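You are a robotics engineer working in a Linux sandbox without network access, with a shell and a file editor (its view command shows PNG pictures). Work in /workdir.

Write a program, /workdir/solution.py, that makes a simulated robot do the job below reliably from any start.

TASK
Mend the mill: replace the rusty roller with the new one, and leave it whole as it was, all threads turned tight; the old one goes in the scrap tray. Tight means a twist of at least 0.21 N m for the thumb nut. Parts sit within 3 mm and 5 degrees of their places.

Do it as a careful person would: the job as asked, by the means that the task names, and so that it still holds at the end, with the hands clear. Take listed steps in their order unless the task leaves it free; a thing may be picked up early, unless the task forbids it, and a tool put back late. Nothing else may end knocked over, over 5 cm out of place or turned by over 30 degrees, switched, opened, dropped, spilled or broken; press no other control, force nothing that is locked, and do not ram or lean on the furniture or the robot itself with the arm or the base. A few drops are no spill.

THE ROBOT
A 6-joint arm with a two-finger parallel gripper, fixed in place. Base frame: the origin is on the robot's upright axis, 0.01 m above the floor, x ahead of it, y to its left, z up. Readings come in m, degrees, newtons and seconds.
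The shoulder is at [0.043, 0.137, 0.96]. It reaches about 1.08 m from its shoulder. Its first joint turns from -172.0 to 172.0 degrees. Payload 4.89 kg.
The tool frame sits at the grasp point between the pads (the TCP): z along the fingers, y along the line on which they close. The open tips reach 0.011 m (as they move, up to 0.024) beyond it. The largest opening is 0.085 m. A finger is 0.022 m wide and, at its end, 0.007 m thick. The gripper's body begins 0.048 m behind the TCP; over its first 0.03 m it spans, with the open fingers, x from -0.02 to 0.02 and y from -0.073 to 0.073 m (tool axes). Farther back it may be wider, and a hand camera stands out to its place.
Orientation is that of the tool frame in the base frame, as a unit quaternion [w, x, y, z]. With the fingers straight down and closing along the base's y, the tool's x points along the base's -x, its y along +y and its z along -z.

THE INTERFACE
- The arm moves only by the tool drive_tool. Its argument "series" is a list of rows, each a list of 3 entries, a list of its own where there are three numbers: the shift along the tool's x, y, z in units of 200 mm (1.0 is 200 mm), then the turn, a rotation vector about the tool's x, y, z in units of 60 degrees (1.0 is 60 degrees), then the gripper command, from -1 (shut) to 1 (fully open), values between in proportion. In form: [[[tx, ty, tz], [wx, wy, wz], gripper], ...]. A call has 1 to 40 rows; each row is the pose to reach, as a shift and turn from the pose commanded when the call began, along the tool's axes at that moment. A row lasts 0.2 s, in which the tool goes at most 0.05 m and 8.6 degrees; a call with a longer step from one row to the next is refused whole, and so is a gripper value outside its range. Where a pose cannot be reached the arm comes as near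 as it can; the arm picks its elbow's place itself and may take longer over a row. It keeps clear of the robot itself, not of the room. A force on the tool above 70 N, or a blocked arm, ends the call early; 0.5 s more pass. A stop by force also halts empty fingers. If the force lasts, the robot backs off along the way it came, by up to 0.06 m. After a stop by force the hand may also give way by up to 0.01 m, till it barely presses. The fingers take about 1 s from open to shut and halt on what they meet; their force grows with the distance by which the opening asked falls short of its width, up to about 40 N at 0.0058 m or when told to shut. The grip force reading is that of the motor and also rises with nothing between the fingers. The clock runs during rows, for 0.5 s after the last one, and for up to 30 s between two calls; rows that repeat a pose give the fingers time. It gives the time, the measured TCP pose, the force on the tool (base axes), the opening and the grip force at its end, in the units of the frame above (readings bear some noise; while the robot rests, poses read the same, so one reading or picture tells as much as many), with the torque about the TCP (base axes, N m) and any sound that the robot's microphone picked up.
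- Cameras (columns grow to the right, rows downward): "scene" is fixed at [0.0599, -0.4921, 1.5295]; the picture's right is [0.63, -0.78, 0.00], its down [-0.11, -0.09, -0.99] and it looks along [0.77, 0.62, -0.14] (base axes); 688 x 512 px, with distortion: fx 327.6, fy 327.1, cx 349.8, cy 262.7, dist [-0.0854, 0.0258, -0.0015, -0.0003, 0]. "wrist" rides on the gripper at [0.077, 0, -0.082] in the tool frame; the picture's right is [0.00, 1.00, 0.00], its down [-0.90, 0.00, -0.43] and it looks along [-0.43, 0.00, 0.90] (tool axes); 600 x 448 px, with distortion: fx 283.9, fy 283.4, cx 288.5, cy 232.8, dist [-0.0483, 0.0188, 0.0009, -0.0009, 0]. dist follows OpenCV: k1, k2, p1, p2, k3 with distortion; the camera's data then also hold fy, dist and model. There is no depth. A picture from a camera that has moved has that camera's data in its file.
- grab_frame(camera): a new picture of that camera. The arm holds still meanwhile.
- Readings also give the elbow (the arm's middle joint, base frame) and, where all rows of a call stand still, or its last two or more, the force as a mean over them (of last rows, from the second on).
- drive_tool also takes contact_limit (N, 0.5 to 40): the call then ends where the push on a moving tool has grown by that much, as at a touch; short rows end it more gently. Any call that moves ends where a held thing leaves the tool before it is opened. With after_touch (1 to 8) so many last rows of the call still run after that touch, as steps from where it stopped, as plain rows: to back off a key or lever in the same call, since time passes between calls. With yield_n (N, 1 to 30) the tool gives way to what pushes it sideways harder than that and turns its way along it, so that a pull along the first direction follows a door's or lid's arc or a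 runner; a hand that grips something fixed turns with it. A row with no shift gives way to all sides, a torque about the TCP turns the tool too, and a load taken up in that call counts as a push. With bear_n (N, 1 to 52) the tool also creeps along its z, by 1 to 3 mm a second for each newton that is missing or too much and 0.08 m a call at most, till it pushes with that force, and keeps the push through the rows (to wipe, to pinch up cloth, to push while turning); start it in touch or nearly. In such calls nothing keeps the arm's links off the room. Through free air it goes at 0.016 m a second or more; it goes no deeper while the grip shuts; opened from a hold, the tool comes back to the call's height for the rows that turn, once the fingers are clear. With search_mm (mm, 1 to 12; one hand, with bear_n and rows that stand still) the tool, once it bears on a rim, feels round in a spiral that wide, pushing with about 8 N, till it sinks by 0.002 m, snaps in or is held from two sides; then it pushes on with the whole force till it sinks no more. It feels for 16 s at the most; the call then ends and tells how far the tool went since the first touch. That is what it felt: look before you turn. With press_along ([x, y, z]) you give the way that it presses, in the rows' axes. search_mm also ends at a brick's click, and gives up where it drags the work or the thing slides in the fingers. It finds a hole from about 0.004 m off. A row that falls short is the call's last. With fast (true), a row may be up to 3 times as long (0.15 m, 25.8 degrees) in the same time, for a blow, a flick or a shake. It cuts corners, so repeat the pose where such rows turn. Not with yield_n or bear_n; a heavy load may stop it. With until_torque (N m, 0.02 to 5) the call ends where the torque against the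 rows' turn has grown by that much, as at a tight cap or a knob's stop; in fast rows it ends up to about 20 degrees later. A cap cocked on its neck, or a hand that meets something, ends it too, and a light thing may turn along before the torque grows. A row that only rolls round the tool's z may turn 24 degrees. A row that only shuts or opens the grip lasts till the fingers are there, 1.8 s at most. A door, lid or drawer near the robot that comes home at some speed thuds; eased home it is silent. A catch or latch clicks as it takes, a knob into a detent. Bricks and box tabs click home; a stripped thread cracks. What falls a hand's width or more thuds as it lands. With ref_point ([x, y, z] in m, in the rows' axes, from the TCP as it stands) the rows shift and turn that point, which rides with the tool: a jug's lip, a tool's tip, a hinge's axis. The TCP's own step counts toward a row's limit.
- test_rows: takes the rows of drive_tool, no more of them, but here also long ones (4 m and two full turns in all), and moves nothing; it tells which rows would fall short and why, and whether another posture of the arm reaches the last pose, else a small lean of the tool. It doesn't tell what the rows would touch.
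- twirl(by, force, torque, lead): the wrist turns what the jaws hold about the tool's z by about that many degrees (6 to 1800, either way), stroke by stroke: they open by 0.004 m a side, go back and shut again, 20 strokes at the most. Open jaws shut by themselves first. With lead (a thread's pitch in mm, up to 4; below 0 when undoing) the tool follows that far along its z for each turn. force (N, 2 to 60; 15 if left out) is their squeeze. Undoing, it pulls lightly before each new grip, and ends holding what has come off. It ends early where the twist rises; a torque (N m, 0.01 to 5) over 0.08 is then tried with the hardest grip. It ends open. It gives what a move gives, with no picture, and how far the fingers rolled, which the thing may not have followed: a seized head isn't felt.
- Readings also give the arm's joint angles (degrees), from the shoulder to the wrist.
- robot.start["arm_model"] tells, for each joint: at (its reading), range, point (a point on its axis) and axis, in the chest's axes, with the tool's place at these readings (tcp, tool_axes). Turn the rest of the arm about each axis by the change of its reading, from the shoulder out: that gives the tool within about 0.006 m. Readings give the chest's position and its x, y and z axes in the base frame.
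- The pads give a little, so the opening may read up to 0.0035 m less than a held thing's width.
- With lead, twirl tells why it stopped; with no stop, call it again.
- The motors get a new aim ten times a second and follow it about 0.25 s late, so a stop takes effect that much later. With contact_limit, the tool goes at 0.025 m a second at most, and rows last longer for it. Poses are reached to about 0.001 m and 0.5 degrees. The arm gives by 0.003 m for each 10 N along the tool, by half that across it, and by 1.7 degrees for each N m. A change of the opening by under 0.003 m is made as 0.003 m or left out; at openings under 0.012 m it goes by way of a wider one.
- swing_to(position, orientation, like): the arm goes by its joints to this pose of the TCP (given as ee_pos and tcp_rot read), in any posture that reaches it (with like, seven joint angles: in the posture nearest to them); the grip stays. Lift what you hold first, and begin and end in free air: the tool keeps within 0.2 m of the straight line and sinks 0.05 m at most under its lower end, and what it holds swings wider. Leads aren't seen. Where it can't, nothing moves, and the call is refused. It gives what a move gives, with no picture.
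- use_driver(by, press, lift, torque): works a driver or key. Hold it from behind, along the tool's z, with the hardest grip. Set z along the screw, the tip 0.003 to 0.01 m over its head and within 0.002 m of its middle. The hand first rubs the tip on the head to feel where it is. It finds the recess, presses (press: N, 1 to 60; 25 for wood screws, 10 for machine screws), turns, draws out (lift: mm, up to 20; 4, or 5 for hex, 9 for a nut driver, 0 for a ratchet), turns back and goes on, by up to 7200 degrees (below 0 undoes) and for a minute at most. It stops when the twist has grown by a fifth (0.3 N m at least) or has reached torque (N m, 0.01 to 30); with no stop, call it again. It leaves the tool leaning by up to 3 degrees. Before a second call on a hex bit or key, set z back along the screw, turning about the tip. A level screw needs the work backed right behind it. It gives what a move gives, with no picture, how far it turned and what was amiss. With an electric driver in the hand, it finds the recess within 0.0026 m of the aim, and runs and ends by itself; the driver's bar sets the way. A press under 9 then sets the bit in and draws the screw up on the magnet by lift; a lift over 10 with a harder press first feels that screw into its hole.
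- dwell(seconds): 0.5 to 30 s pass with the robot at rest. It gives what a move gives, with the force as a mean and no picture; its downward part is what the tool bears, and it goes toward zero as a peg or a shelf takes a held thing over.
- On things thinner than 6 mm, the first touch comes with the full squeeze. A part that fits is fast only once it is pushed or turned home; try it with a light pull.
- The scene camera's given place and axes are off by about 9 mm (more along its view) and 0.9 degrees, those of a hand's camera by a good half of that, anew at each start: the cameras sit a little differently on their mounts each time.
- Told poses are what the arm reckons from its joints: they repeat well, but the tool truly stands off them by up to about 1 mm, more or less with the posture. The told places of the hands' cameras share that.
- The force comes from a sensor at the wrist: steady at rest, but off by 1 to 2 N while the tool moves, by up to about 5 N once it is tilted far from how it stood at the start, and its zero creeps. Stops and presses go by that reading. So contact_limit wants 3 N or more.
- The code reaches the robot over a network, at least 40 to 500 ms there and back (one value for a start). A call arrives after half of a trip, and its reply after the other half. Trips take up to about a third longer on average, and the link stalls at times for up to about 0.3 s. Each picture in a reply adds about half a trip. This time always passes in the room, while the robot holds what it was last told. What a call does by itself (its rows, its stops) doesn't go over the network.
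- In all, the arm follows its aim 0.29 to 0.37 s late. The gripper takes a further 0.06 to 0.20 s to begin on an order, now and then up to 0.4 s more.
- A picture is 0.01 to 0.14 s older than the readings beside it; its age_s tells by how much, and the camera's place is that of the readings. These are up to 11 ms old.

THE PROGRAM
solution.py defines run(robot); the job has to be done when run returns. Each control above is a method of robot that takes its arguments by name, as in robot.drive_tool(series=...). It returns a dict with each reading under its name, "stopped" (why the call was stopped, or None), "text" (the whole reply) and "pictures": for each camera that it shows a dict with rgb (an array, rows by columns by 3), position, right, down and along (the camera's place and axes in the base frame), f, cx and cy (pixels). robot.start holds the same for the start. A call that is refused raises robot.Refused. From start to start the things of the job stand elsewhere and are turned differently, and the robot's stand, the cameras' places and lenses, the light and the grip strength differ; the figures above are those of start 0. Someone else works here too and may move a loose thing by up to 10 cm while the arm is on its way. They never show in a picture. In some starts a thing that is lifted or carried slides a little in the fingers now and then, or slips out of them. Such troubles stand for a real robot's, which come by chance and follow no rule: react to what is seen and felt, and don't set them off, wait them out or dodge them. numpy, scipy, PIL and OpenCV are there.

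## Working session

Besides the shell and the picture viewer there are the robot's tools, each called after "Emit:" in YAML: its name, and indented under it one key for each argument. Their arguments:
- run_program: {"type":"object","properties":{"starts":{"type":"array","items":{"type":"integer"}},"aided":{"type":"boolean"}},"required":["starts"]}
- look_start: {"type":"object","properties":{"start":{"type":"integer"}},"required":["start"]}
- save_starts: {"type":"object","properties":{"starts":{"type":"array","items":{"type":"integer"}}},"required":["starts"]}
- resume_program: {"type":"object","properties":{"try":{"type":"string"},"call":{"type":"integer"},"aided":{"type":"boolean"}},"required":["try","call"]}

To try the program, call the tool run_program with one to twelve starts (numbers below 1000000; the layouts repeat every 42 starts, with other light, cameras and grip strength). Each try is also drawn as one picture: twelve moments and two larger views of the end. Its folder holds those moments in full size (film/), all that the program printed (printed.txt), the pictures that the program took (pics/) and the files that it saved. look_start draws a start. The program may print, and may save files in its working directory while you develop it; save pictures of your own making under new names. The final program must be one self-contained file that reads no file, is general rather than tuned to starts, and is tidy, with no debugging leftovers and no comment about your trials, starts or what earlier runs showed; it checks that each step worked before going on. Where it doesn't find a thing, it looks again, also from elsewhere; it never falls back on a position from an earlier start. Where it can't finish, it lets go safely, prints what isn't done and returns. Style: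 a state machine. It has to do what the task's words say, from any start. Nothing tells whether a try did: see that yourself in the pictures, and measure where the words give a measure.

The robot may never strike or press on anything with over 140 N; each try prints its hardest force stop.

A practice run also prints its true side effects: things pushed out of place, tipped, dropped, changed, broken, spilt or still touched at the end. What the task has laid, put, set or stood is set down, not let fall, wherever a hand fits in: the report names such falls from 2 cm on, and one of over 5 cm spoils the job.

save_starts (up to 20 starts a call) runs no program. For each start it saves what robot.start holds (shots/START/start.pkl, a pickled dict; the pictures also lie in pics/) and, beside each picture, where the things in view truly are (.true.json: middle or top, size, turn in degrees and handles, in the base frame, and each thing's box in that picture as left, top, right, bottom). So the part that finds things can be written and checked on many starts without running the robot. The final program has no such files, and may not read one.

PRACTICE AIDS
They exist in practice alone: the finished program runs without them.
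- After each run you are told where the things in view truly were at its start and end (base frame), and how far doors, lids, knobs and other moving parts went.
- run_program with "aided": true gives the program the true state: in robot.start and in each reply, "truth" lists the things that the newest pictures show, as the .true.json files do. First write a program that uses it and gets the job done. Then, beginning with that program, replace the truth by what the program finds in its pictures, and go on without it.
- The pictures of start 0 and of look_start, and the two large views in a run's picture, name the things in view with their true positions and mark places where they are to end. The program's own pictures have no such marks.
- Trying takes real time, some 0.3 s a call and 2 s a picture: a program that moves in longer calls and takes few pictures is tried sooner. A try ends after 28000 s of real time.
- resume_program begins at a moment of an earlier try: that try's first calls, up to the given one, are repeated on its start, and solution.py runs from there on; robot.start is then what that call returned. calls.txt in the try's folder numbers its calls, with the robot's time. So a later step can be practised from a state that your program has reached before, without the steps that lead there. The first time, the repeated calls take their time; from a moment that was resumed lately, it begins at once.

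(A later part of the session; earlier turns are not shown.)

View /tmp/o.png

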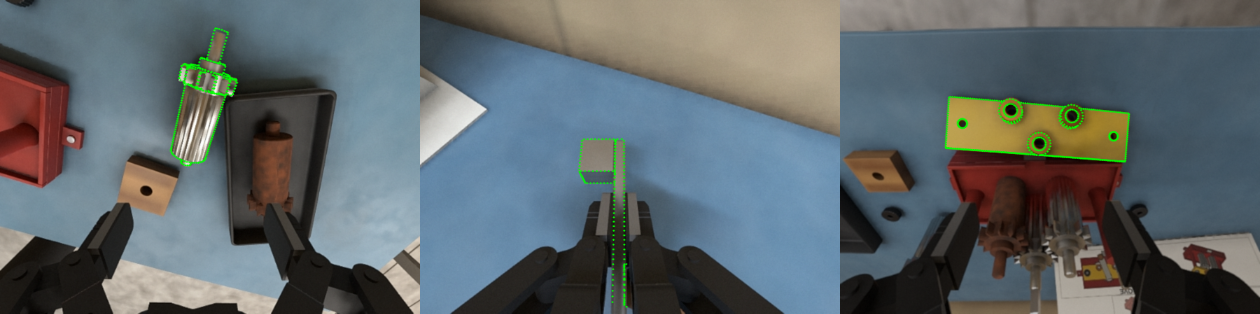

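```bash
cd /workdir && wc -l src/*.py && cat mk.sh && cat src/a_head.py src/b_arm.py
```

```text
  115 src/a_head.py
  160 src/b_arm.py
  191 src/c_shapes.py
  295 src/d_vision.py
  236 src/e_bench.py
  490 src/f_worker.py
  423 src/g_job.py
 1910 total
#!/bin/bash
cd /workdir; if [ "$1" = final ]; then cat src/[a-z]_*.py > solution.py; else cat src/[a-z]_*.py dev/trace.py $1 > solution.py; fi; python -m py_compile solution.py && wc -l solution.py
"""Mend the cane mill: swap the rusty roller for the new one.

Lengths are in mm, angles in degrees, forces in N.  The mill frame has its origin in the middle
of the seated bridge plate, x along the plate towards the rusty roller's end, and z up.
"""
from collections import namedtuple
from itertools import islice, product

import cv2
import numpy as np
from scipy.optimize import differential_evolution, minimize
from scipy.spatial.transform import Rotation

X, Y, Z = np.eye(3)


class Trouble(Exception):
    """A step did not work."""


class Slipped(Trouble):
    """The part has left the fingers."""


def vec(*values):
    return np.array(values, float)


def norm(v):
    return float(np.linalg.norm(v))


def unit(v):
    v = np.asarray(v, float)
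    return v / np.maximum(np.linalg.norm(v, axis=-1, keepdims=True), 1e-9)


def wrap(angle, period=360.0):
    return (angle + period / 2) % period - period / 2


def rot(vector):
    return Rotation.from_rotvec(np.array(vector, float), degrees=True).as_matrix()


def rotvec(matrix):
    return Rotation.from_matrix(matrix).as_rotvec(degrees=True)


def bearing(v):
    return float(np.degrees(np.arctan2(v[1], v[0])))


def angle_between(a, b):
    return float(np.degrees(np.arccos(np.clip(unit(a) @ unit(b), -1, 1))))


def aligning(a, b):
    """The smallest rotation that takes direction a to direction b."""
    return rot(unit(np.cross(a, b)) * angle_between(a, b))


def down(heading, pitch=0.0):
    """Tool axes with the fingers down and the camera facing `heading`; pitch swings the tips that way."""
    return rot(Z * heading) @ rot(-Y * pitch) @ np.diag([-1.0, 1.0, -1.0])


class Pose:
    """A place and axes.  `a @ b` chains poses; `a(points)` maps points out of the frame."""

    def __init__(self, p=(0, 0, 0), R=None):
        self.p = np.array(p, float)
        self.R = np.eye(3) if R is None else R

    def __call__(self, points):
        return np.asarray(points, float) @ self.R.T + self.p

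    def __matmul__(self, other):
        return Pose(self(other.p), self.R @ other.R)

    def inv(self):
        return Pose(-self.p @ self.R, self.R.T)

    def shifted(self, by):
        return Pose(self.p + by, self.R)

    def raised(self, height):
        return self.shifted(Z * height)

    def at_height(self, z):
        return self.raised(z - self.p[2])

    def backed(self, distance):
        return self.shifted(-distance * self.axis)

    def towards(self, other, share):
        return Pose(self.p + share * (other.p - self.p), rot(share * rotvec(other.R @ self.R.T)) @ self.R)

    def turned(self, vector, pivot):
        return Pose(pivot + rot(vector) @ (self.p - pivot), rot(vector) @ self.R)

    def spun(self, angle):
        return Pose(self.p, self.R @ rot(Z * angle))

    @property
    def axis(self):
        return self.R[:, 2]

    @property
    def yaw(self):
        return bearing(self.R[:, 0])

    @property
    def tilt(self):
        return angle_between(self.axis, Z)


# ---------------------------------------------------------------- the arm

class Kinematics:
    """Closed-form joint angles for the posture that the arm starts in."""

    def __init__(self, start):
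        model = start['arm_model']
        point, axis = np.array(model['point']) * 1000, np.array(model['axis'])
        self.origin = np.array(start['chest position']) * 1000 + point[0]
        across = axis[1]

        def span(a, b):
            return norm(np.cross(b - a, across))

        self.upper, self.fore = span(point[1], point[3]), span(point[3], point[4])
        self.side = float((point[5] - point[0]) @ across)
        self.knuckle = abs(float((point[6] - point[5]) @ axis[5]))
        self.hand = abs(float((np.array(model['tcp']) * 1000 - point[5]) @ axis[6]))

    def solve(self, pose):
        """Joint angles, the reach to spare and the joints' places, or None."""
        wrist = pose.p - self.hand * pose.axis - self.origin
        radius = norm(wrist[:2])
        if radius < self.side + 60:
            return None
        swing = bearing(wrist) - np.degrees(np.arcsin(self.side / radius))
        out, across = rot(Z * swing).T[:2]
        knuckle = unit(np.cross(pose.axis, across))
        end = wrist - self.knuckle * knuckle - self.side * across
        length = norm(end)
        reach = min(length, self.upper + self.fore)
        lift = np.arctan2(end[2], end @ out) + np.arccos(
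            np.clip((self.upper ** 2 + reach ** 2 - self.fore ** 2) / (2 * self.upper * reach), -1, 1))
        elbow = self.upper * (np.cos(lift) * out + np.sin(lift) * Z)
        fore = end - elbow
        nod = 90 + np.degrees(np.arctan2(knuckle[2], knuckle @ out) - np.arctan2(fore[2], fore @ out))
        return dict(swing=wrap(swing), lift=np.degrees(lift), nod=nod, bend=angle_between(across, pose.axis),
                    roll=np.degrees(np.arctan2(pose.R[:, 1] @ knuckle, -pose.R[:, 0] @ knuckle)),
                    spare=self.upper + self.fore - length, length=length,
                    chain=self.origin + np.array([elbow, end, end + self.side * across, wrist]))

    def reaches(self, pose, spare=3.0, roll=172.0):
        s = self.solve(pose)
        return bool(s and s['spare'] > spare and s['length'] > 300 and abs(s['swing']) < 165 and s['lift'] < 90
                    and 35 < s['bend'] < 145 and 10 < s['nod'] < 235 and abs(s['roll']) <= roll)


class Arm:
    """Moves of the tool in the base frame; every reply is checked."""

    def __init__(self, robot):
        self.robot = robot
        self.kin = Kinematics(robot.start)
        self.read(robot.start)
        self.aim = self.pose
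        self.opening = min(self.width, 85.0)
        self.held_width = 0.0

    def read(self, reply):
        w, x, y, z = reply['tcp_rot']
        self.pose = Pose(np.array(reply['ee_pos']) * 1000, Rotation.from_quat([x, y, z, w]).as_matrix())
        self.force = np.array(reply.get('mean force', reply['contact_force']), float)
        self.width = reply['gripper_width'] * 1000
        self.text = reply['text']
        self.stopped = reply['stopped'] or ''
        self.fell_short = 'out of reach' in self.text

    def drive(self, poses, **options):
        """Runs the poses as rows; true if they ran to their end."""
        for first in range(0, len(poses), 40):
            part = poses[first:first + 40]
            steps = [self.aim.inv() @ pose for pose in part]
            rows = [[(s.p / 200).tolist(), (rotvec(s.R) / 60).tolist(), self.opening / 42.5 - 1] for s in steps]
            self.read(self.robot.drive_tool(series=rows, **options))
            ended = bool(self.stopped or self.fell_short)
            self.aim = self.pose if ended else part[-1]
            if self.held_width and ('left the tool' in self.stopped or self.width < 0.6 * self.held_width):
                raise Slipped('it slipped out of the fingers')
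            if ended:
                return False
        return True

    def path(self, start, goal, step, turn):
        """Poses along the straight line, with the wrist rolling the way that its range allows.

        A change that is mostly a turn about the vertical is made about the vertical, so that what is held stays upright.
        """
        ends = [self.kin.solve(pose) for pose in (start, goal)]
        roll, swing = (ends[1][joint] - ends[0][joint] if all(ends) else 0.0 for joint in ('roll', 'swing'))
        quaternion = Rotation.from_matrix(goal.R @ start.R.T).as_quat()
        spin = Z * (swing - roll + wrap(2 * np.degrees(np.arctan2(*quaternion[2:])) - swing + roll))
        if norm(rotvec(goal.R @ (rot(spin) @ start.R).T)) > 20:
            spin = start.axis * roll
        lean = rotvec(goal.R @ (rot(spin) @ start.R).T)
        whole = max(norm(lean + rot(lean * t) @ spin) for t in (0, 0.5, 1))
        count = max(1, int(np.ceil(max(norm(goal.p - start.p) / step, whole / turn))))
        shares = np.arange(1, count + 1) / count
        if step > 10 and count > 1:
            shares = np.r_[0.3 / count, shares[:-1], 1 - 0.3 / count, 1]
        return [Pose(start.p + t * (goal.p - start.p), rot(lean * t) @ rot(spin * t) @ start.R) for t in shares]

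    def go(self, goal, step=30.0, within=2.0):
        """A move through free air, trimmed until the tool reads `within` so many mm of the goal."""
        for attempt in range(5):
            if not self.drive(self.path(self.aim, goal, step, 8.0)):
                raise Trouble('a move ended early: ' + (self.stopped or 'out of reach'))
            error = self.pose.inv() @ goal
            if norm(error.p) <= within and norm(rotvec(error.R)) <= max(within * 0.6, 0.25):
                return
            if attempt < 4:
                self.aim = self.aim.towards(self.pose, 1.0 if norm(error.p) > 2 else 0.6)

    def feel(self, goal, limit=5.0, step=2.0):
        """A guarded move; true if it met something."""
        rows = self.path(self.aim, goal, step, 2.0)
        done = self.drive(rows + rows[-1:], contact_limit=limit)
        if self.fell_short:
            raise Trouble('a guarded move is out of reach')
        return not done

    def press(self, force, wiggle=0.0, **options):
        """Bears straight down, circling by `wiggle`; gives how far the tool sank."""
        start = self.aim
        rows = [start.shifted(wiggle * rot(Z * angle)[:, 0]) for angle in range(0, 720, 60)] + [start] * 4
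        self.drive(rows, bear_n=force, press_along=(-start.R[2]).tolist(), **options)
        self.aim = self.pose
        return start.p[2] - self.pose.p[2]

    def weigh(self):
        """The upward force on the resting tool."""
        self.drive([self.aim] * 2)
        return self.force[2]

    def ease(self, force):
        """Rises till no more than this upward force is left."""
        for _ in range(4):
            excess = self.weigh() - force
            if excess < 1.0:
                break
            self.drive([self.aim.raised(min(0.3 * excess, 8.0))])
        self.aim = self.pose

    def jaws(self, opening):
        self.opening, self.held_width = float(np.clip(opening, 0, 85)), 0.0
        self.drive([self.aim] * 3)

    def twirl(self, way, **options):
        """Turns a thumb nut on (way 1) or off (way -1) till the robot stops by itself, and gives the reason."""
        self.held_width = 0.0
        for _ in range(6):
            self.read(self.robot.twirl(by=1800 * way, force=25, lead=PITCH * way, **options))
            if 'stopped' in self.text:
                break
        self.aim, self.opening = self.pose, 0.0 if 'still held' in self.text else self.width
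        return self.text

    def picture(self):
        return self.robot.grab_frame(camera='wrist')['pictures']['wrist']
```

```bash
cd /workdir && cat src/f_worker.py
```

```text
# ---------------------------------------------------------------- handling

Grip = namedtuple('Grip', 'pose width opening cost')        # pose: the tool in the part's frame
WEIGHTS = {NUT: 0.1, CRANK: 1.3, BRIDGE: 5.3, NEW_ROLLER: 7.0, RUSTY_ROLLER: 7.0}
JOINT_RADIUS = 60.0
PADS = Z * 12                                               # where the pads bear, in the tool frame
CARRY_HEIGHT = 45.0                                         # of a load over the table
OPEN_AIR = vec(0, -100, 220)                                # in the mill frame
AMPLE = 12.0                                                # room round the hand at a grip
UNTURNED = 40.0                                             # cost of a grip that can shift a part but not right it
PROBES = [(0, 0), (1, 0), (-1, 0), (0, 1), (0, -1), (2, 0), (-2, 0), (1, 1), (-1, -1), (1, -1), (-1, 1)]
# For parts that have tumbled: where the fingers can pinch them (middle, direction, width), how they can be put down
# on their way to upright, and where a pinch may lie on the pads (across, up).
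PINCHES = {NUT: [(Z * 2.5, rot(Z * angle)[:, 0], 29.2) for angle in range(0, 180, 30)],
           CRANK: [(vec(77, 0, 62), rot(Z * angle)[:, 0], 26) for angle in (0, 45, -45, 90)]
           + [(Z * 16, Y, 24), (vec(38, 0, 26), Z, 8)],
           BRIDGE: [(X * x, Y, 58) for x in (0, -17, 17)]
           + [(vec(x, y, 0), Z, 12) for x, y in ((0, -20), (30, 20), (-30, 20))]}
SIDES = {NUT: [rot(Y * 90) @ rot(Z * angle) for angle in range(0, 360, 30)], CRANK: [rot(X * 90), rot(X * -90)],
         BRIDGE: [rot(turn) for turn in (X * 35, X * -35, Y * 90, Y * -90)]}
BITES = [(0, 9), (4, 6), (-4, 6), (6.5, 4), (-6.5, 4), (8, 2), (-8, 2)]


def journal_grips(name, pose):
    """Grips from above on a standing roller's journal."""
    grips = []
    for lean in (0, 15, -15, 25, -25, 35, -35, 45):
        depth = (11.5 - 11 * np.sin(np.radians(abs(lean)))) / np.cos(np.radians(lean))
        grips += [Grip(Pose(Z * 125, down(heading, lean)).backed(tip_reach(12) - depth), 12, 30, abs(lean) / 8)
                  for heading in range(0, 360, 15)]
    return grips


def body_grips(name, pose):
    """Grips across a roller's body at its centre of weight, from above where it lies."""
    over = bearing(pose.R[2] if pose.tilt > 20 else -pose.p @ pose.R)
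    sides = {0: 0, 15: 2, -15: 2} if pose.tilt > 20 else {side: abs(side) / 60 for side in range(-120, 121, 20)}
    return [Grip(Pose(Z * 55, down(over + side + 180 * (lean > 0), lean)).backed(11), 40.5, opening,
                 cost + (abs(lean) - 55) / 10 + (60 - opening) / 4)
            for lean in (55, -55, 65, -65) for opening in (60, 52) for side, cost in sides.items()]


def plain_grips(name, pose):
    """Grips from above on a nut, the crank or the bridge."""
    if name == 'crank':
        return [Grip(Pose(Z * 27.5, down(heading)), 24, 45, cost) for heading, cost in ((180, 0), (0, 8))]
    if name == 'bridge':
        return [Grip(Pose([x, 0, 16], down(heading)), 58, 75, cost) for x, heading, cost
                in ((-17, 0, 0), (17, 180, 2), (17, 0, 6), (-17, 180, 6), (-30, 0, 12), (30, 180, 12))]
    outward = bearing(pose.p) - pose.yaw
    return [Grip(Pose(Z * 18, down(outward + side)), 29.2, 45, abs(side) / 60) for side in range(-90, 91, 30)]


def stays_above(shape, turn, tool, width):
    """True if the hand, at `tool` in the part's frame, keeps off the table with the part resting at this turn."""
    tool = resting(shape, turn, np.zeros(3)) @ tool
    return (angle_between(tool.axis, -Z) < 68 and tool(CAMERA_BODY.corners)[:, 2].min() > 14
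            and tool(hand_shape(width).corners)[:, 2].min() > 0.7)


def ways_to_rest(shape, pose):
    """Turns for putting down a part that is taken at this pose, with their costs: upright, on a side, as it lies."""
    sides = [side for side in SIDES[shape] if Pose(R=side).tilt < pose.tilt - 20]
    return [(RESTS[shape][0][0], 0), *[(side, 20) for side in sides], (pose.R, UNTURNED)]


def slanted_grips(name, pose):
    """Grips on a tumbled part; the nearer to upright it can be put down, the less they cost."""
    shape, grips = SHAPES[name], []
    for (middle, way, width), side, angle in product(PINCHES[shape], (1, -1), range(0, 360, 10)):
        closing, along = side * way, rot(way * angle) @ (X if way[2] else Z)
        axes = np.c_[np.cross(closing, along), closing, along]
        for across, depth in BITES if pose.R[2] @ along < -0.3 else []:
            tool = Pose(middle - axes @ (across, 0, tip_reach(width) - depth), axes)
            if (stays_above(shape, pose.R, tool, width) and gap(hand_shape(width + 16), tool, shape, Pose(), 5) > 3
                    and gap(CAMERA_BODY, tool, shape, Pose(), 12) > 10):
                turn, cost = next(way for way in ways_to_rest(shape, pose) if stays_above(shape, way[0], tool, width))
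                slant = max(angle_between(pose.R @ along, -Z), angle_between(turn @ along, -Z))
                grips.append(Grip(tool, width, width + 16, cost + 9 - depth + slant / 30))
    return grips


def righting_grips(name, pose):
    return [grip for grip in slanted_grips(name, pose) if grip.cost < UNTURNED]


class Worker:
    """The arm at the bench: it looks, travels, picks up and puts down."""

    def __init__(self, robot):
        self.arm = Arm(robot)
        self.mount, self.gains, self.bench, self.views = np.zeros(7), None, None, []
        self.held = self.grip = self.taken_from = None
        self.hold = self.seen_hold = None                   # the held part in the tool frame, as reckoned and as seen

    # -- moving about

    def load(self, tool):
        return [(SHAPES[self.held], tool @ self.hold)] if self.held else []

    def lowest(self, tool):
        bodies = [(hand_shape(self.arm.width), tool), (CAMERA_BODY, tool)] + self.load(tool)
        return min(pose(shape.corners)[:, 2].min() for shape, pose in bodies)

    def room(self, tool, opening, load=(), skip=()):
        """The clearance round the arm with the tool at this pose; far below zero if it is out of reach."""
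        if not self.arm.kin.reaches(tool):
            return -99.0
        hand, floor = hand_shape(opening), self.bench.floor
        if min(pose(shape.corners)[:, 2].min() for shape, pose in [(hand, tool), *load]) < floor - 0.5:
            return -50.0
        joints = self.bench.distance(self.arm.kin.solve(tool)['chain'][1:], skip, JOINT_RADIUS + 30) - JOINT_RADIUS
        return min(joints, tool(CAMERA_BODY.corners)[:, 2].min() - floor - 10,
                   self.bench.clearance([(CAMERA_BODY, tool)], skip, 40) - 10,
                   self.bench.clearance([(hand, tool), *load], skip))

    def within_reach(self, pose):
        """The pose, moved in or out till the arm reaches it."""
        inward = unit((self.arm.kin.origin - pose.p) * (1, 1, 0))
        shifts = sorted(range(-150, 400, 10), key=abs)
        return next((pose.shifted(inward * s) for s in shifts if self.arm.kin.reaches(pose.shifted(inward * s))), pose)

    def route_to(self, goal, start=None):
        """The lowest way up, across and down to the goal that leaves ample room; None if there is none.

        A load is rather carried round a thing than over it, so that it would not fall far.
        """
        start, best = start or self.arm.aim, (1.0, None)
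        low, wanted = max(start.p[2], goal.p[2]), 14 if self.held else 22
        heights = np.arange(low, max(low + 1, self.bench.mill.p[2] + 270), 12 if self.held else 25)
        for height, detour in product(heights, (0, 40, -40, 80, -80) if self.held else (0,)):
            up, over = self.within_reach(start.at_height(height)), self.within_reach(goal.at_height(height))
            aside, ahead = detour * unit(np.cross(over.p - up.p, Z)), 0.1 * (over.p - up.p)
            corners = [up.shifted(aside + ahead), over.shifted(aside - ahead)] if detour else []
            if all(self.bench.from_edge(corner.p) > 80 for corner in corners):
                route = [start, up, *corners, over, goal]
                best = max(best, (self.route_merit(route, wanted, best[0]), route), key=lambda option: option[0])
            if best[0] >= wanted:
                break
        return best[1]

    def route_merit(self, route, wanted, to_beat):
        """The least room along a route, with an allowance near its ends; crossing low counts against it."""
        legs = [self.arm.path(a, b, 15, 12) for a, b in zip(route, route[1:])]
        across, merit = sum(legs[1:-1], []), wanted
        if len(across) > 4:
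            level = self.bench.floor + CARRY_HEIGHT if self.held else self.bench.skyline()
            merit += min(min(self.lowest(pose) for pose in across) - level, 0) / 10
        for pose in across + legs[0] + legs[-1]:
            if merit <= to_beat:
                break
            room = self.room(pose, self.arm.width, self.load(pose))
            from_end = min(norm(pose.p - end.p) + norm(rotvec(pose.R @ end.R.T)) for end in (route[0], route[-1]))
            merit = min(merit, room + max(0.0, wanted + 3 - 0.2 * from_end) if room > 1 or from_end < 8 else room)
        return merit

    def travel(self, goal):
        """Moves to the goal; if there is no direct way, the hand is first turned in the open air."""
        routes = [self.route_to(goal)]
        if None in routes:
            midway = self.within_reach(Pose(self.bench.mill(OPEN_AIR), goal.R))
            routes = [self.route_to(midway), self.route_to(goal, midway)]
        if None in routes:
            raise Trouble('there is no free way for the arm')
        for pose in sum(routes, [])[1:]:
            change = self.arm.aim.inv() @ pose
            if norm(change.p) > 0.5 or norm(rotvec(change.R)) > 0.3:
                self.arm.go(pose, 15 if self.held or pose is goal else 28)

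    # -- looking

    def see(self):
        tool = self.arm.pose
        return View(self.arm.picture(), [(hand_shape(self.arm.width), tool)] + self.load(tool), self.mount, self.gains)

    def sight_lines(self, target):
        """Tool axes for looking, each with the direction in which the target is to lie; a held part only turns."""
        if not self.held:
            return [(down(heading, max(0, slant - 16)), down(heading, slant)[:, 2])
                    for slant in (8, 28, 45) for heading in bearing(target) + np.arange(-135, 136, 45)]
        turned = [rot(Z * angle) @ self.arm.aim.R for angle in range(0, 360, 45)]
        return [(axes, min((axes @ unit([up, side, 1]) for up in (0, -0.4)), key=lambda sight: sight[2]))
                for axes in turned for side in (-0.5, 0.5)]

    def inspect(self, target, earlier=(), nearest=200, skip=()):
        """A new view of the target, from a side that the earlier views don't have."""
        probes = target + vec(*[(x, y, 0) for x in (-25, 0, 25) for y in (-25, 0, 25)])
        things, skyline, options = self.bench.things(*skip), self.bench.skyline(), []
        for axes, sight in self.sight_lines(target):
            tools = [Pose(target - d * sight - axes @ CAMERA_AT, axes) for d in range(nearest, 520, 40)]
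            tool = next((t for t in tools if self.lowest(t) > skyline and self.arm.kin.reaches(t, 15, 160)
                         and self.room(t, self.arm.width, self.load(t)) > 20), None)
            if tool is not None:
                eye = tool(CAMERA_AT)
                hidden = np.any([s.hides(p.inv()(eye), p.inv()(probes)) for s, p in things + self.load(tool)], 0)
                novelty = min([angle_between(sight, target - view.eye.p) for view in earlier] + [32])
                options.append((2 * novelty - 100 * hidden.mean() - 0.1 * norm(target - eye)
                                - 0.3 * angle_between(sight, -Z) - 0.05 * norm(rotvec(axes @ self.arm.aim.R.T)), tool))
        for _, tool in sorted(options, key=lambda option: -option[0])[:6]:
            if self.route_to(tool):
                self.travel(tool)
                return self.see()
        raise Trouble('there is no place to look from')

    def two_views(self, name, target, earlier=(), nearest=200):
        if not self.held and self.arm.opening < 70 and self.room(self.arm.aim, 85) > 8:
            self.arm.jaws(85)
        first = self.inspect(target, earlier, nearest, (name,))
        return [first, self.inspect(target, [*earlier, first], nearest, (name,))]

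    def confirm(self, name, views):
        """True if the views show the thing about where it was; its pose is then refined."""
        bench, pose = self.bench, self.bench.poses[name]
        found = bench.settle(name, views, pose, 2.0 * (abs(wrap(pose.tilt, 180)) > 4))
        if bench.merit(name, views, found) < FOUND:
            return False
        bench.poses[name] = found
        return True

    def unmoved(self, name, view):
        """True if the one view shows the thing just where it was."""
        bench, pose = self.bench, self.bench.poses[name]
        found = bench.settle(name, [view], pose, 0.0)
        return norm((found.p - pose.p)[:2]) < 3 and bench.merit(name, [view], found) > 0.7 * FOUND

    def locate(self, name):
        """Looks at a loose thing from two sides, and searches for it if it isn't where it was."""
        views = self.two_views(name, self.bench.poses[name](SHAPES[name].middle))
        if name in self.bench.lost or not self.confirm(name, views):
            self.search(name, views)
        return self.bench.poses[name]

    def search(self, name, views=()):
        """Looks for a thing round its last place, then farther and farther off; what may be it is viewed closely."""
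        bench, shape, last = self.bench, SHAPES[name], self.bench.place_of(name)
        bench.lost.add(name)
        for place in bench.rounds(last, self.arm.kin.origin):
            views = [*views[-4:], *self.two_views(name, place, views[-2:], 320)]
            pose, merit = bench.find(name, views)
            if merit < SURE and place is last:
                pose, merit = max((pose, merit), bench.find(name, views, bench.landings(name, last)), key=lambda f: f[1])
            if merit > 0.6 * FOUND:
                views += self.two_views(name, pose(shape.middle), views[-2:])
                pose, merit = bench.find(name, views, [vec(*pose(shape.middle)[:2], pose(shape.corners)[:, 2].min())])
            if merit > (FOUND if place is last else 0.85 * FOUND):
                bench.poses[name] = pose
                bench.lost.remove(name)
                return
        raise Trouble('the %s is not to be seen' % name)

    def all_as_known(self, view, place):
        """Checks the loose things round a place; false if one of them has been moved."""
        bench = self.bench
        odd = [spot for spot in bench.strangers([view], 10, 16) if norm((spot - place)[:2]) < 200]
        doubtful = [name for name in bench.loose() if any(norm(bench.place_of(name) - spot) < 260 for spot in odd)
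                    or self.held and norm((bench.place_of(name) - place)[:2]) < 40]
        moved = [name for name in doubtful if not self.unmoved(name, view)]
        shifts = [norm(bench.poses[name].p - self.locate(name).p) for name in moved]
        return max(shifts, default=0.0) < 4

    # -- picking up

    def best_place(self, name, hold, opening, poses):
        """The room for the hand and the pose: the first of a part's poses with ample room, else the one with most."""
        best = (-99.0, None)
        for pose in poses:
            tool, room = pose @ hold.inv(), AMPLE
            for check in (tool, tool.backed(45), tool.raised(35)):
                if room > max(best[0], 0):
                    room = min(room, self.room(check, opening, skip=(name,)))
            if room > best[0] and self.arm.kin.reaches(tool, roll=165):
                best = (room, pose)
            if best[0] >= AMPLE:
                break
        return best

    def choose(self, name, pose, grips, places=None, least=1.0):
        """The grip with most room, both at the pose and at one of `places(hold)`; None if none has the least room."""
        best = (-np.inf, None)
        for grip in sorted(grips(name, pose), key=lambda g: g.cost):
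            if best[0] >= AMPLE - grip.cost:
                break
            hold, needed = grip.pose.inv(), max(least, best[0] + grip.cost)
            room = self.best_place(name, hold, grip.opening, [pose])[0]
            if places and room > needed:
                room = min(room, self.best_place(name, hold, grip.opening, places(hold))[0])
            if room > needed:
                best = (room - grip.cost, grip)
        return best[1]

    def reach_for(self, name, grips, places=None):
        """Brings the open fingers round a part, with the best of its `grips(name, pose)`."""
        arm, bench = self.arm, self.bench
        loose = name not in bench.seated
        for attempt in range(5):
            if loose:
                self.locate(name)
            grip = self.choose(name, bench.poses[name], grips, places)
            if grip is None:
                raise Trouble('the hand has no room at the ' + name)
            tool = bench.poses[name] @ grip.pose
            if self.room(arm.aim, grip.opening) < 15:
                arm.go(self.within_reach(arm.aim.raised(20)), 10)
            arm.jaws(grip.opening)
            if not self.approach(tool.backed(45), tool.p):
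                continue
            if loose and attempt < 2 and not self.unmoved(name, self.see()):
                continue
            arm.go(tool.backed(36), 8, within=0.5)
            touched = arm.feel(tool, step=4)
            if norm(arm.pose.p - tool.p) < 2 or not touched:
                arm.go(arm.pose.raised(0.7) if touched else tool, within=0.5)
                self.grip = grip
                return
            arm.go(arm.pose.backed(norm(tool.backed(45).p - arm.pose.p)), 8)
        raise Trouble('the fingers do not get round the ' + name)

    def approach(self, tool, place):
        """Travels to the pose.  If that is down among the loose things, it first looks; false if these have moved."""
        level = self.bench.skyline()
        if self.held:
            level = min(level, max(self.lowest(self.arm.aim) - 3, self.bench.floor + CARRY_HEIGHT + 5))
        depth = level - self.lowest(tool)
        if depth > 0:
            self.travel(self.within_reach(tool.raised(depth + 3)))
            if not self.all_as_known(self.see(), place):
                return False
        self.travel(tool)
        return True

    def take(self, name):
        """Shuts the fingers on the part and notes how it looks in them."""
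        arm = self.arm
        arm.jaws(0)
        if abs(arm.width - self.grip.width) > 3.5:
            arm.jaws(self.grip.opening)
            raise Trouble('the fingers did not shut on the ' + name)
        self.bench.seated.discard(name)
        self.taken_from = self.bench.poses.pop(name)
        hold = arm.pose.inv() @ self.taken_from
        self.held, arm.held_width = name, arm.width
        self.hold = hold.shifted(-Y * hold(self.grip.pose(PADS))[1])
        self.seen_hold = self.sight_hold(self.hold, False)[0]

    def sight_hold(self, hold, slid):
        """How the part seems to sit in the fingers, near `hold` or, if it may have `slid`, farther off."""
        view, tool, shape = self.see(), self.arm.pose, SHAPES[self.held]
        view.riders = view.riders[:1]
        pads, covers = tool(PADS), self.bench.things()
        guesses = [(tool @ hold, 0.5)]
        if slid:
            shifts = vec(*[(x, 0, z) for x in range(-10, 11) for z in range(-6, 15)]) @ tool.R.T
            tilted = [(tool @ hold).turned(tool.R[:, 1] * tilt, pads) for tilt in range(-21, 22, 3)]
            scores = np.array([likeness([view], shape, pose, covers, shifts, 2.0) for pose in tilted])
            guesses += [(tilted[k].shifted(shifts[scores[k].argmax()]), 3.0) for k in np.argsort(-scores.max(1))[:3]]
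            guesses.append((tool @ hold, 3.0))
        found = [fit([view], shape, guess, [play, 0.7, play, 0.3, play, play if 'roller' in self.held else 0.5],
                     covers, tool.R, pads, (8, 6, 4, 3, 2, 1.5, 1.5))[0] for guess, play in guesses]
        merits = [self.bench.merit(self.held, [view], pose) for pose in found]
        slides = [tool.inv() @ pose @ hold.inv() for pose in found]
        best = int(np.argmax([merit - 0.02 * norm(slide(PADS) - PADS) - 0.01 * norm(rotvec(slide.R))
                              for merit, slide in zip(merits, slides)]))
        before, after = tool(hold(shape.cloud)), found[best](shape.cloud)
        plain = np.linalg.norm(view.project(after) - view.project(before), axis=1).mean() > 1.5
        if slid and not (plain and np.linalg.norm(after - before, axis=1).max() > 1 and merits[best] > 0.5 * FOUND):
            return hold, merits[best]
        return slides[best] @ hold, merits[best]

    def check_hold(self):
        """Allows for any slide of the part since it was last seen in the fingers."""
        seen = self.sight_hold(self.seen_hold, True)[0]
        self.hold, self.seen_hold = seen @ self.seen_hold.inv() @ self.hold, seen

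    def lift(self, height):
        """Raises the part just taken; if it sticks, it is left where it was."""
        arm, name, start = self.arm, self.held, self.arm.aim
        if arm.feel(start.raised(height), limit=25, step=4):
            arm.feel(start, limit=40)
            self.release()
            raise Trouble('the %s does not come away' % name)

    # -- putting down

    def tool_for(self, pose):
        return pose @ self.hold.inv()

    def carry(self, places, height):
        """Brings the held part to this height over the best of its `places(hold)`, and gives that place."""
        for attempt in range(4):
            room, pose = self.best_place(self.held, self.hold, self.grip.opening, places(self.hold))
            if room < 0:
                break
            if self.approach(self.tool_for(pose.raised(height + 12)), pose(SHAPES[self.held].middle)):
                self.check_hold()
                self.arm.go(self.tool_for(pose.raised(height)), 6, within=0.4)
                return pose
        raise Trouble('there is no free place for the ' + self.held)

    def release(self):
        arm = self.arm
        self.bench.poses[self.held], self.held = arm.pose @ self.hold, None
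        arm.jaws(self.grip.opening)
        arm.go(self.within_reach(arm.pose.backed(45)), 8)

    def let_go(self, hanging):
        """Lets the support take the part's weight, opens and backs away."""
        self.arm.ease(hanging + WEIGHTS[SHAPES[self.held]] + 0.5)
        self.release()

    def set_down(self, pose):
        """Lowers the held part till it rests at the pose, and lets go."""
        arm, goal = self.arm, self.tool_for(pose)
        hanging = arm.weigh()
        if not arm.feel(goal.raised(-8), limit=4) or arm.pose.p[2] > goal.p[2] + 6:
            arm.go(arm.pose.raised(20), 8)
            raise Trouble('the %s did not come to rest where it should' % self.held)
        self.let_go(hanging)

    def table_places(self, name, turn=np.eye(3), yaws=(0,)):
        return self.bench.parking(name, [rot(Z * yaw) @ turn for yaw in yaws], self.arm.kin.origin)

    def parking_places(self, hold):
        """Poses on the table for the held part: upright if the grip allows, else where a new grip can right it."""
        name, shape, grip = self.held, SHAPES[self.held], self.grip
        for turn, _ in ways_to_rest(shape, self.taken_from):
            if grip.pose.tilt > 179 or stays_above(shape, turn, grip.pose, grip.width):
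                yaw = bearing(self.arm.pose.R[:, 1]) - bearing(turn @ grip.pose.R[:, 1])
                poses = self.table_places(name, turn, yaw + vec(0, 45, -45, 90, -90, 135, -135, 180))
                if Pose(R=turn).tilt > 45:
                    roomy = (pose for pose in poses if self.best_place(name, hold, grip.opening, [pose])[0] > 4)
                    poses = list(islice((pose for pose in roomy if self.choose(name, pose, righting_grips, least=7)), 8))
                if poses:
                    return poses
        return []

    def park(self):
        self.set_down(self.carry(self.parking_places, 14))

    def insert(self, seat, entry, pace=0.0, twist=0.0, slack=2.5):
        """Lowers the held part from `entry` onto the seat, and gives the upward force while it still hung free.

        Where it catches, it is jiggled, then tried `pace` aside and `twist` turned; with no pace, it feels round in a spiral.
        """
        arm, height = self.arm, entry + 3
        hanging = arm.weigh()
        for count, (ahead, aside) in enumerate(PROBES if pace else PROBES[:4]):
            if count % 3 == 1:
                self.check_hold()
            side = unit(arm.pose.R[:, 1] * (1, 1, 0))
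            goal = self.tool_for(seat.spun(twist * (0, 1, -1)[count % 3]))
            goal = goal.shifted(pace * (ahead * np.cross(side, Z) + aside * side))
            arm.go(goal.raised(height), 6, within=0.4)
            touched = arm.feel(goal.raised(-slack - 4), limit=3.5, step=1.2)
            sinking = touched
            while sinking and arm.pose.p[2] - goal.p[2] > slack:
                sinking = (arm.press(4, 0.6 * pace) if pace else arm.press(6, search_mm=5)) > 2
            height = arm.pose.p[2] - goal.p[2]
            if touched and abs(height) < slack:
                return hanging
            height = height + 3 if height > 0 else entry + 3
            arm.go(arm.pose.at_height(goal.p[2] + height), 6)
        arm.go(self.tool_for(seat.raised(entry + 15)), 6)
        raise Trouble('the %s does not go onto its seat' % self.held)

    # -- after a trouble

    def get_clear(self):
        """Backs out and rises by feel, till hand and load are in free air."""
        arm = self.arm
        arm.aim = arm.pose
        for step in range(10):
            if self.room(arm.aim, arm.width, self.load(arm.aim)) > 15 and self.lowest(arm.aim) > self.bench.floor + 40:
                break
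            goal = arm.aim.raised(20) if self.held or step > 1 else arm.aim.backed(20)
            arm.feel(self.within_reach(goal), limit=20, step=5)

    def find_fallen(self):
        """Finds the part that has slipped out: back where it was taken from, on its seat, or somewhere below."""
        bench, name, last = self.bench, self.held, self.arm.pose @ self.hold
        shape, self.held, self.arm.held_width = SHAPES[name], None, 0.0
        near = [pose for pose in (self.taken_from, bench.seat(name)) if norm((pose.p - last.p)[:2]) < 12]
        fallen = resting(shape, last.R, vec(*last(shape.middle)[:2], bench.floor))
        bench.poses[name] = (near + [fallen])[0]
        self.get_clear()
        if near and self.confirm(name, self.two_views(name, near[0](shape.middle))):
            return
        bench.poses[name] = fallen
        self.search(name)
```

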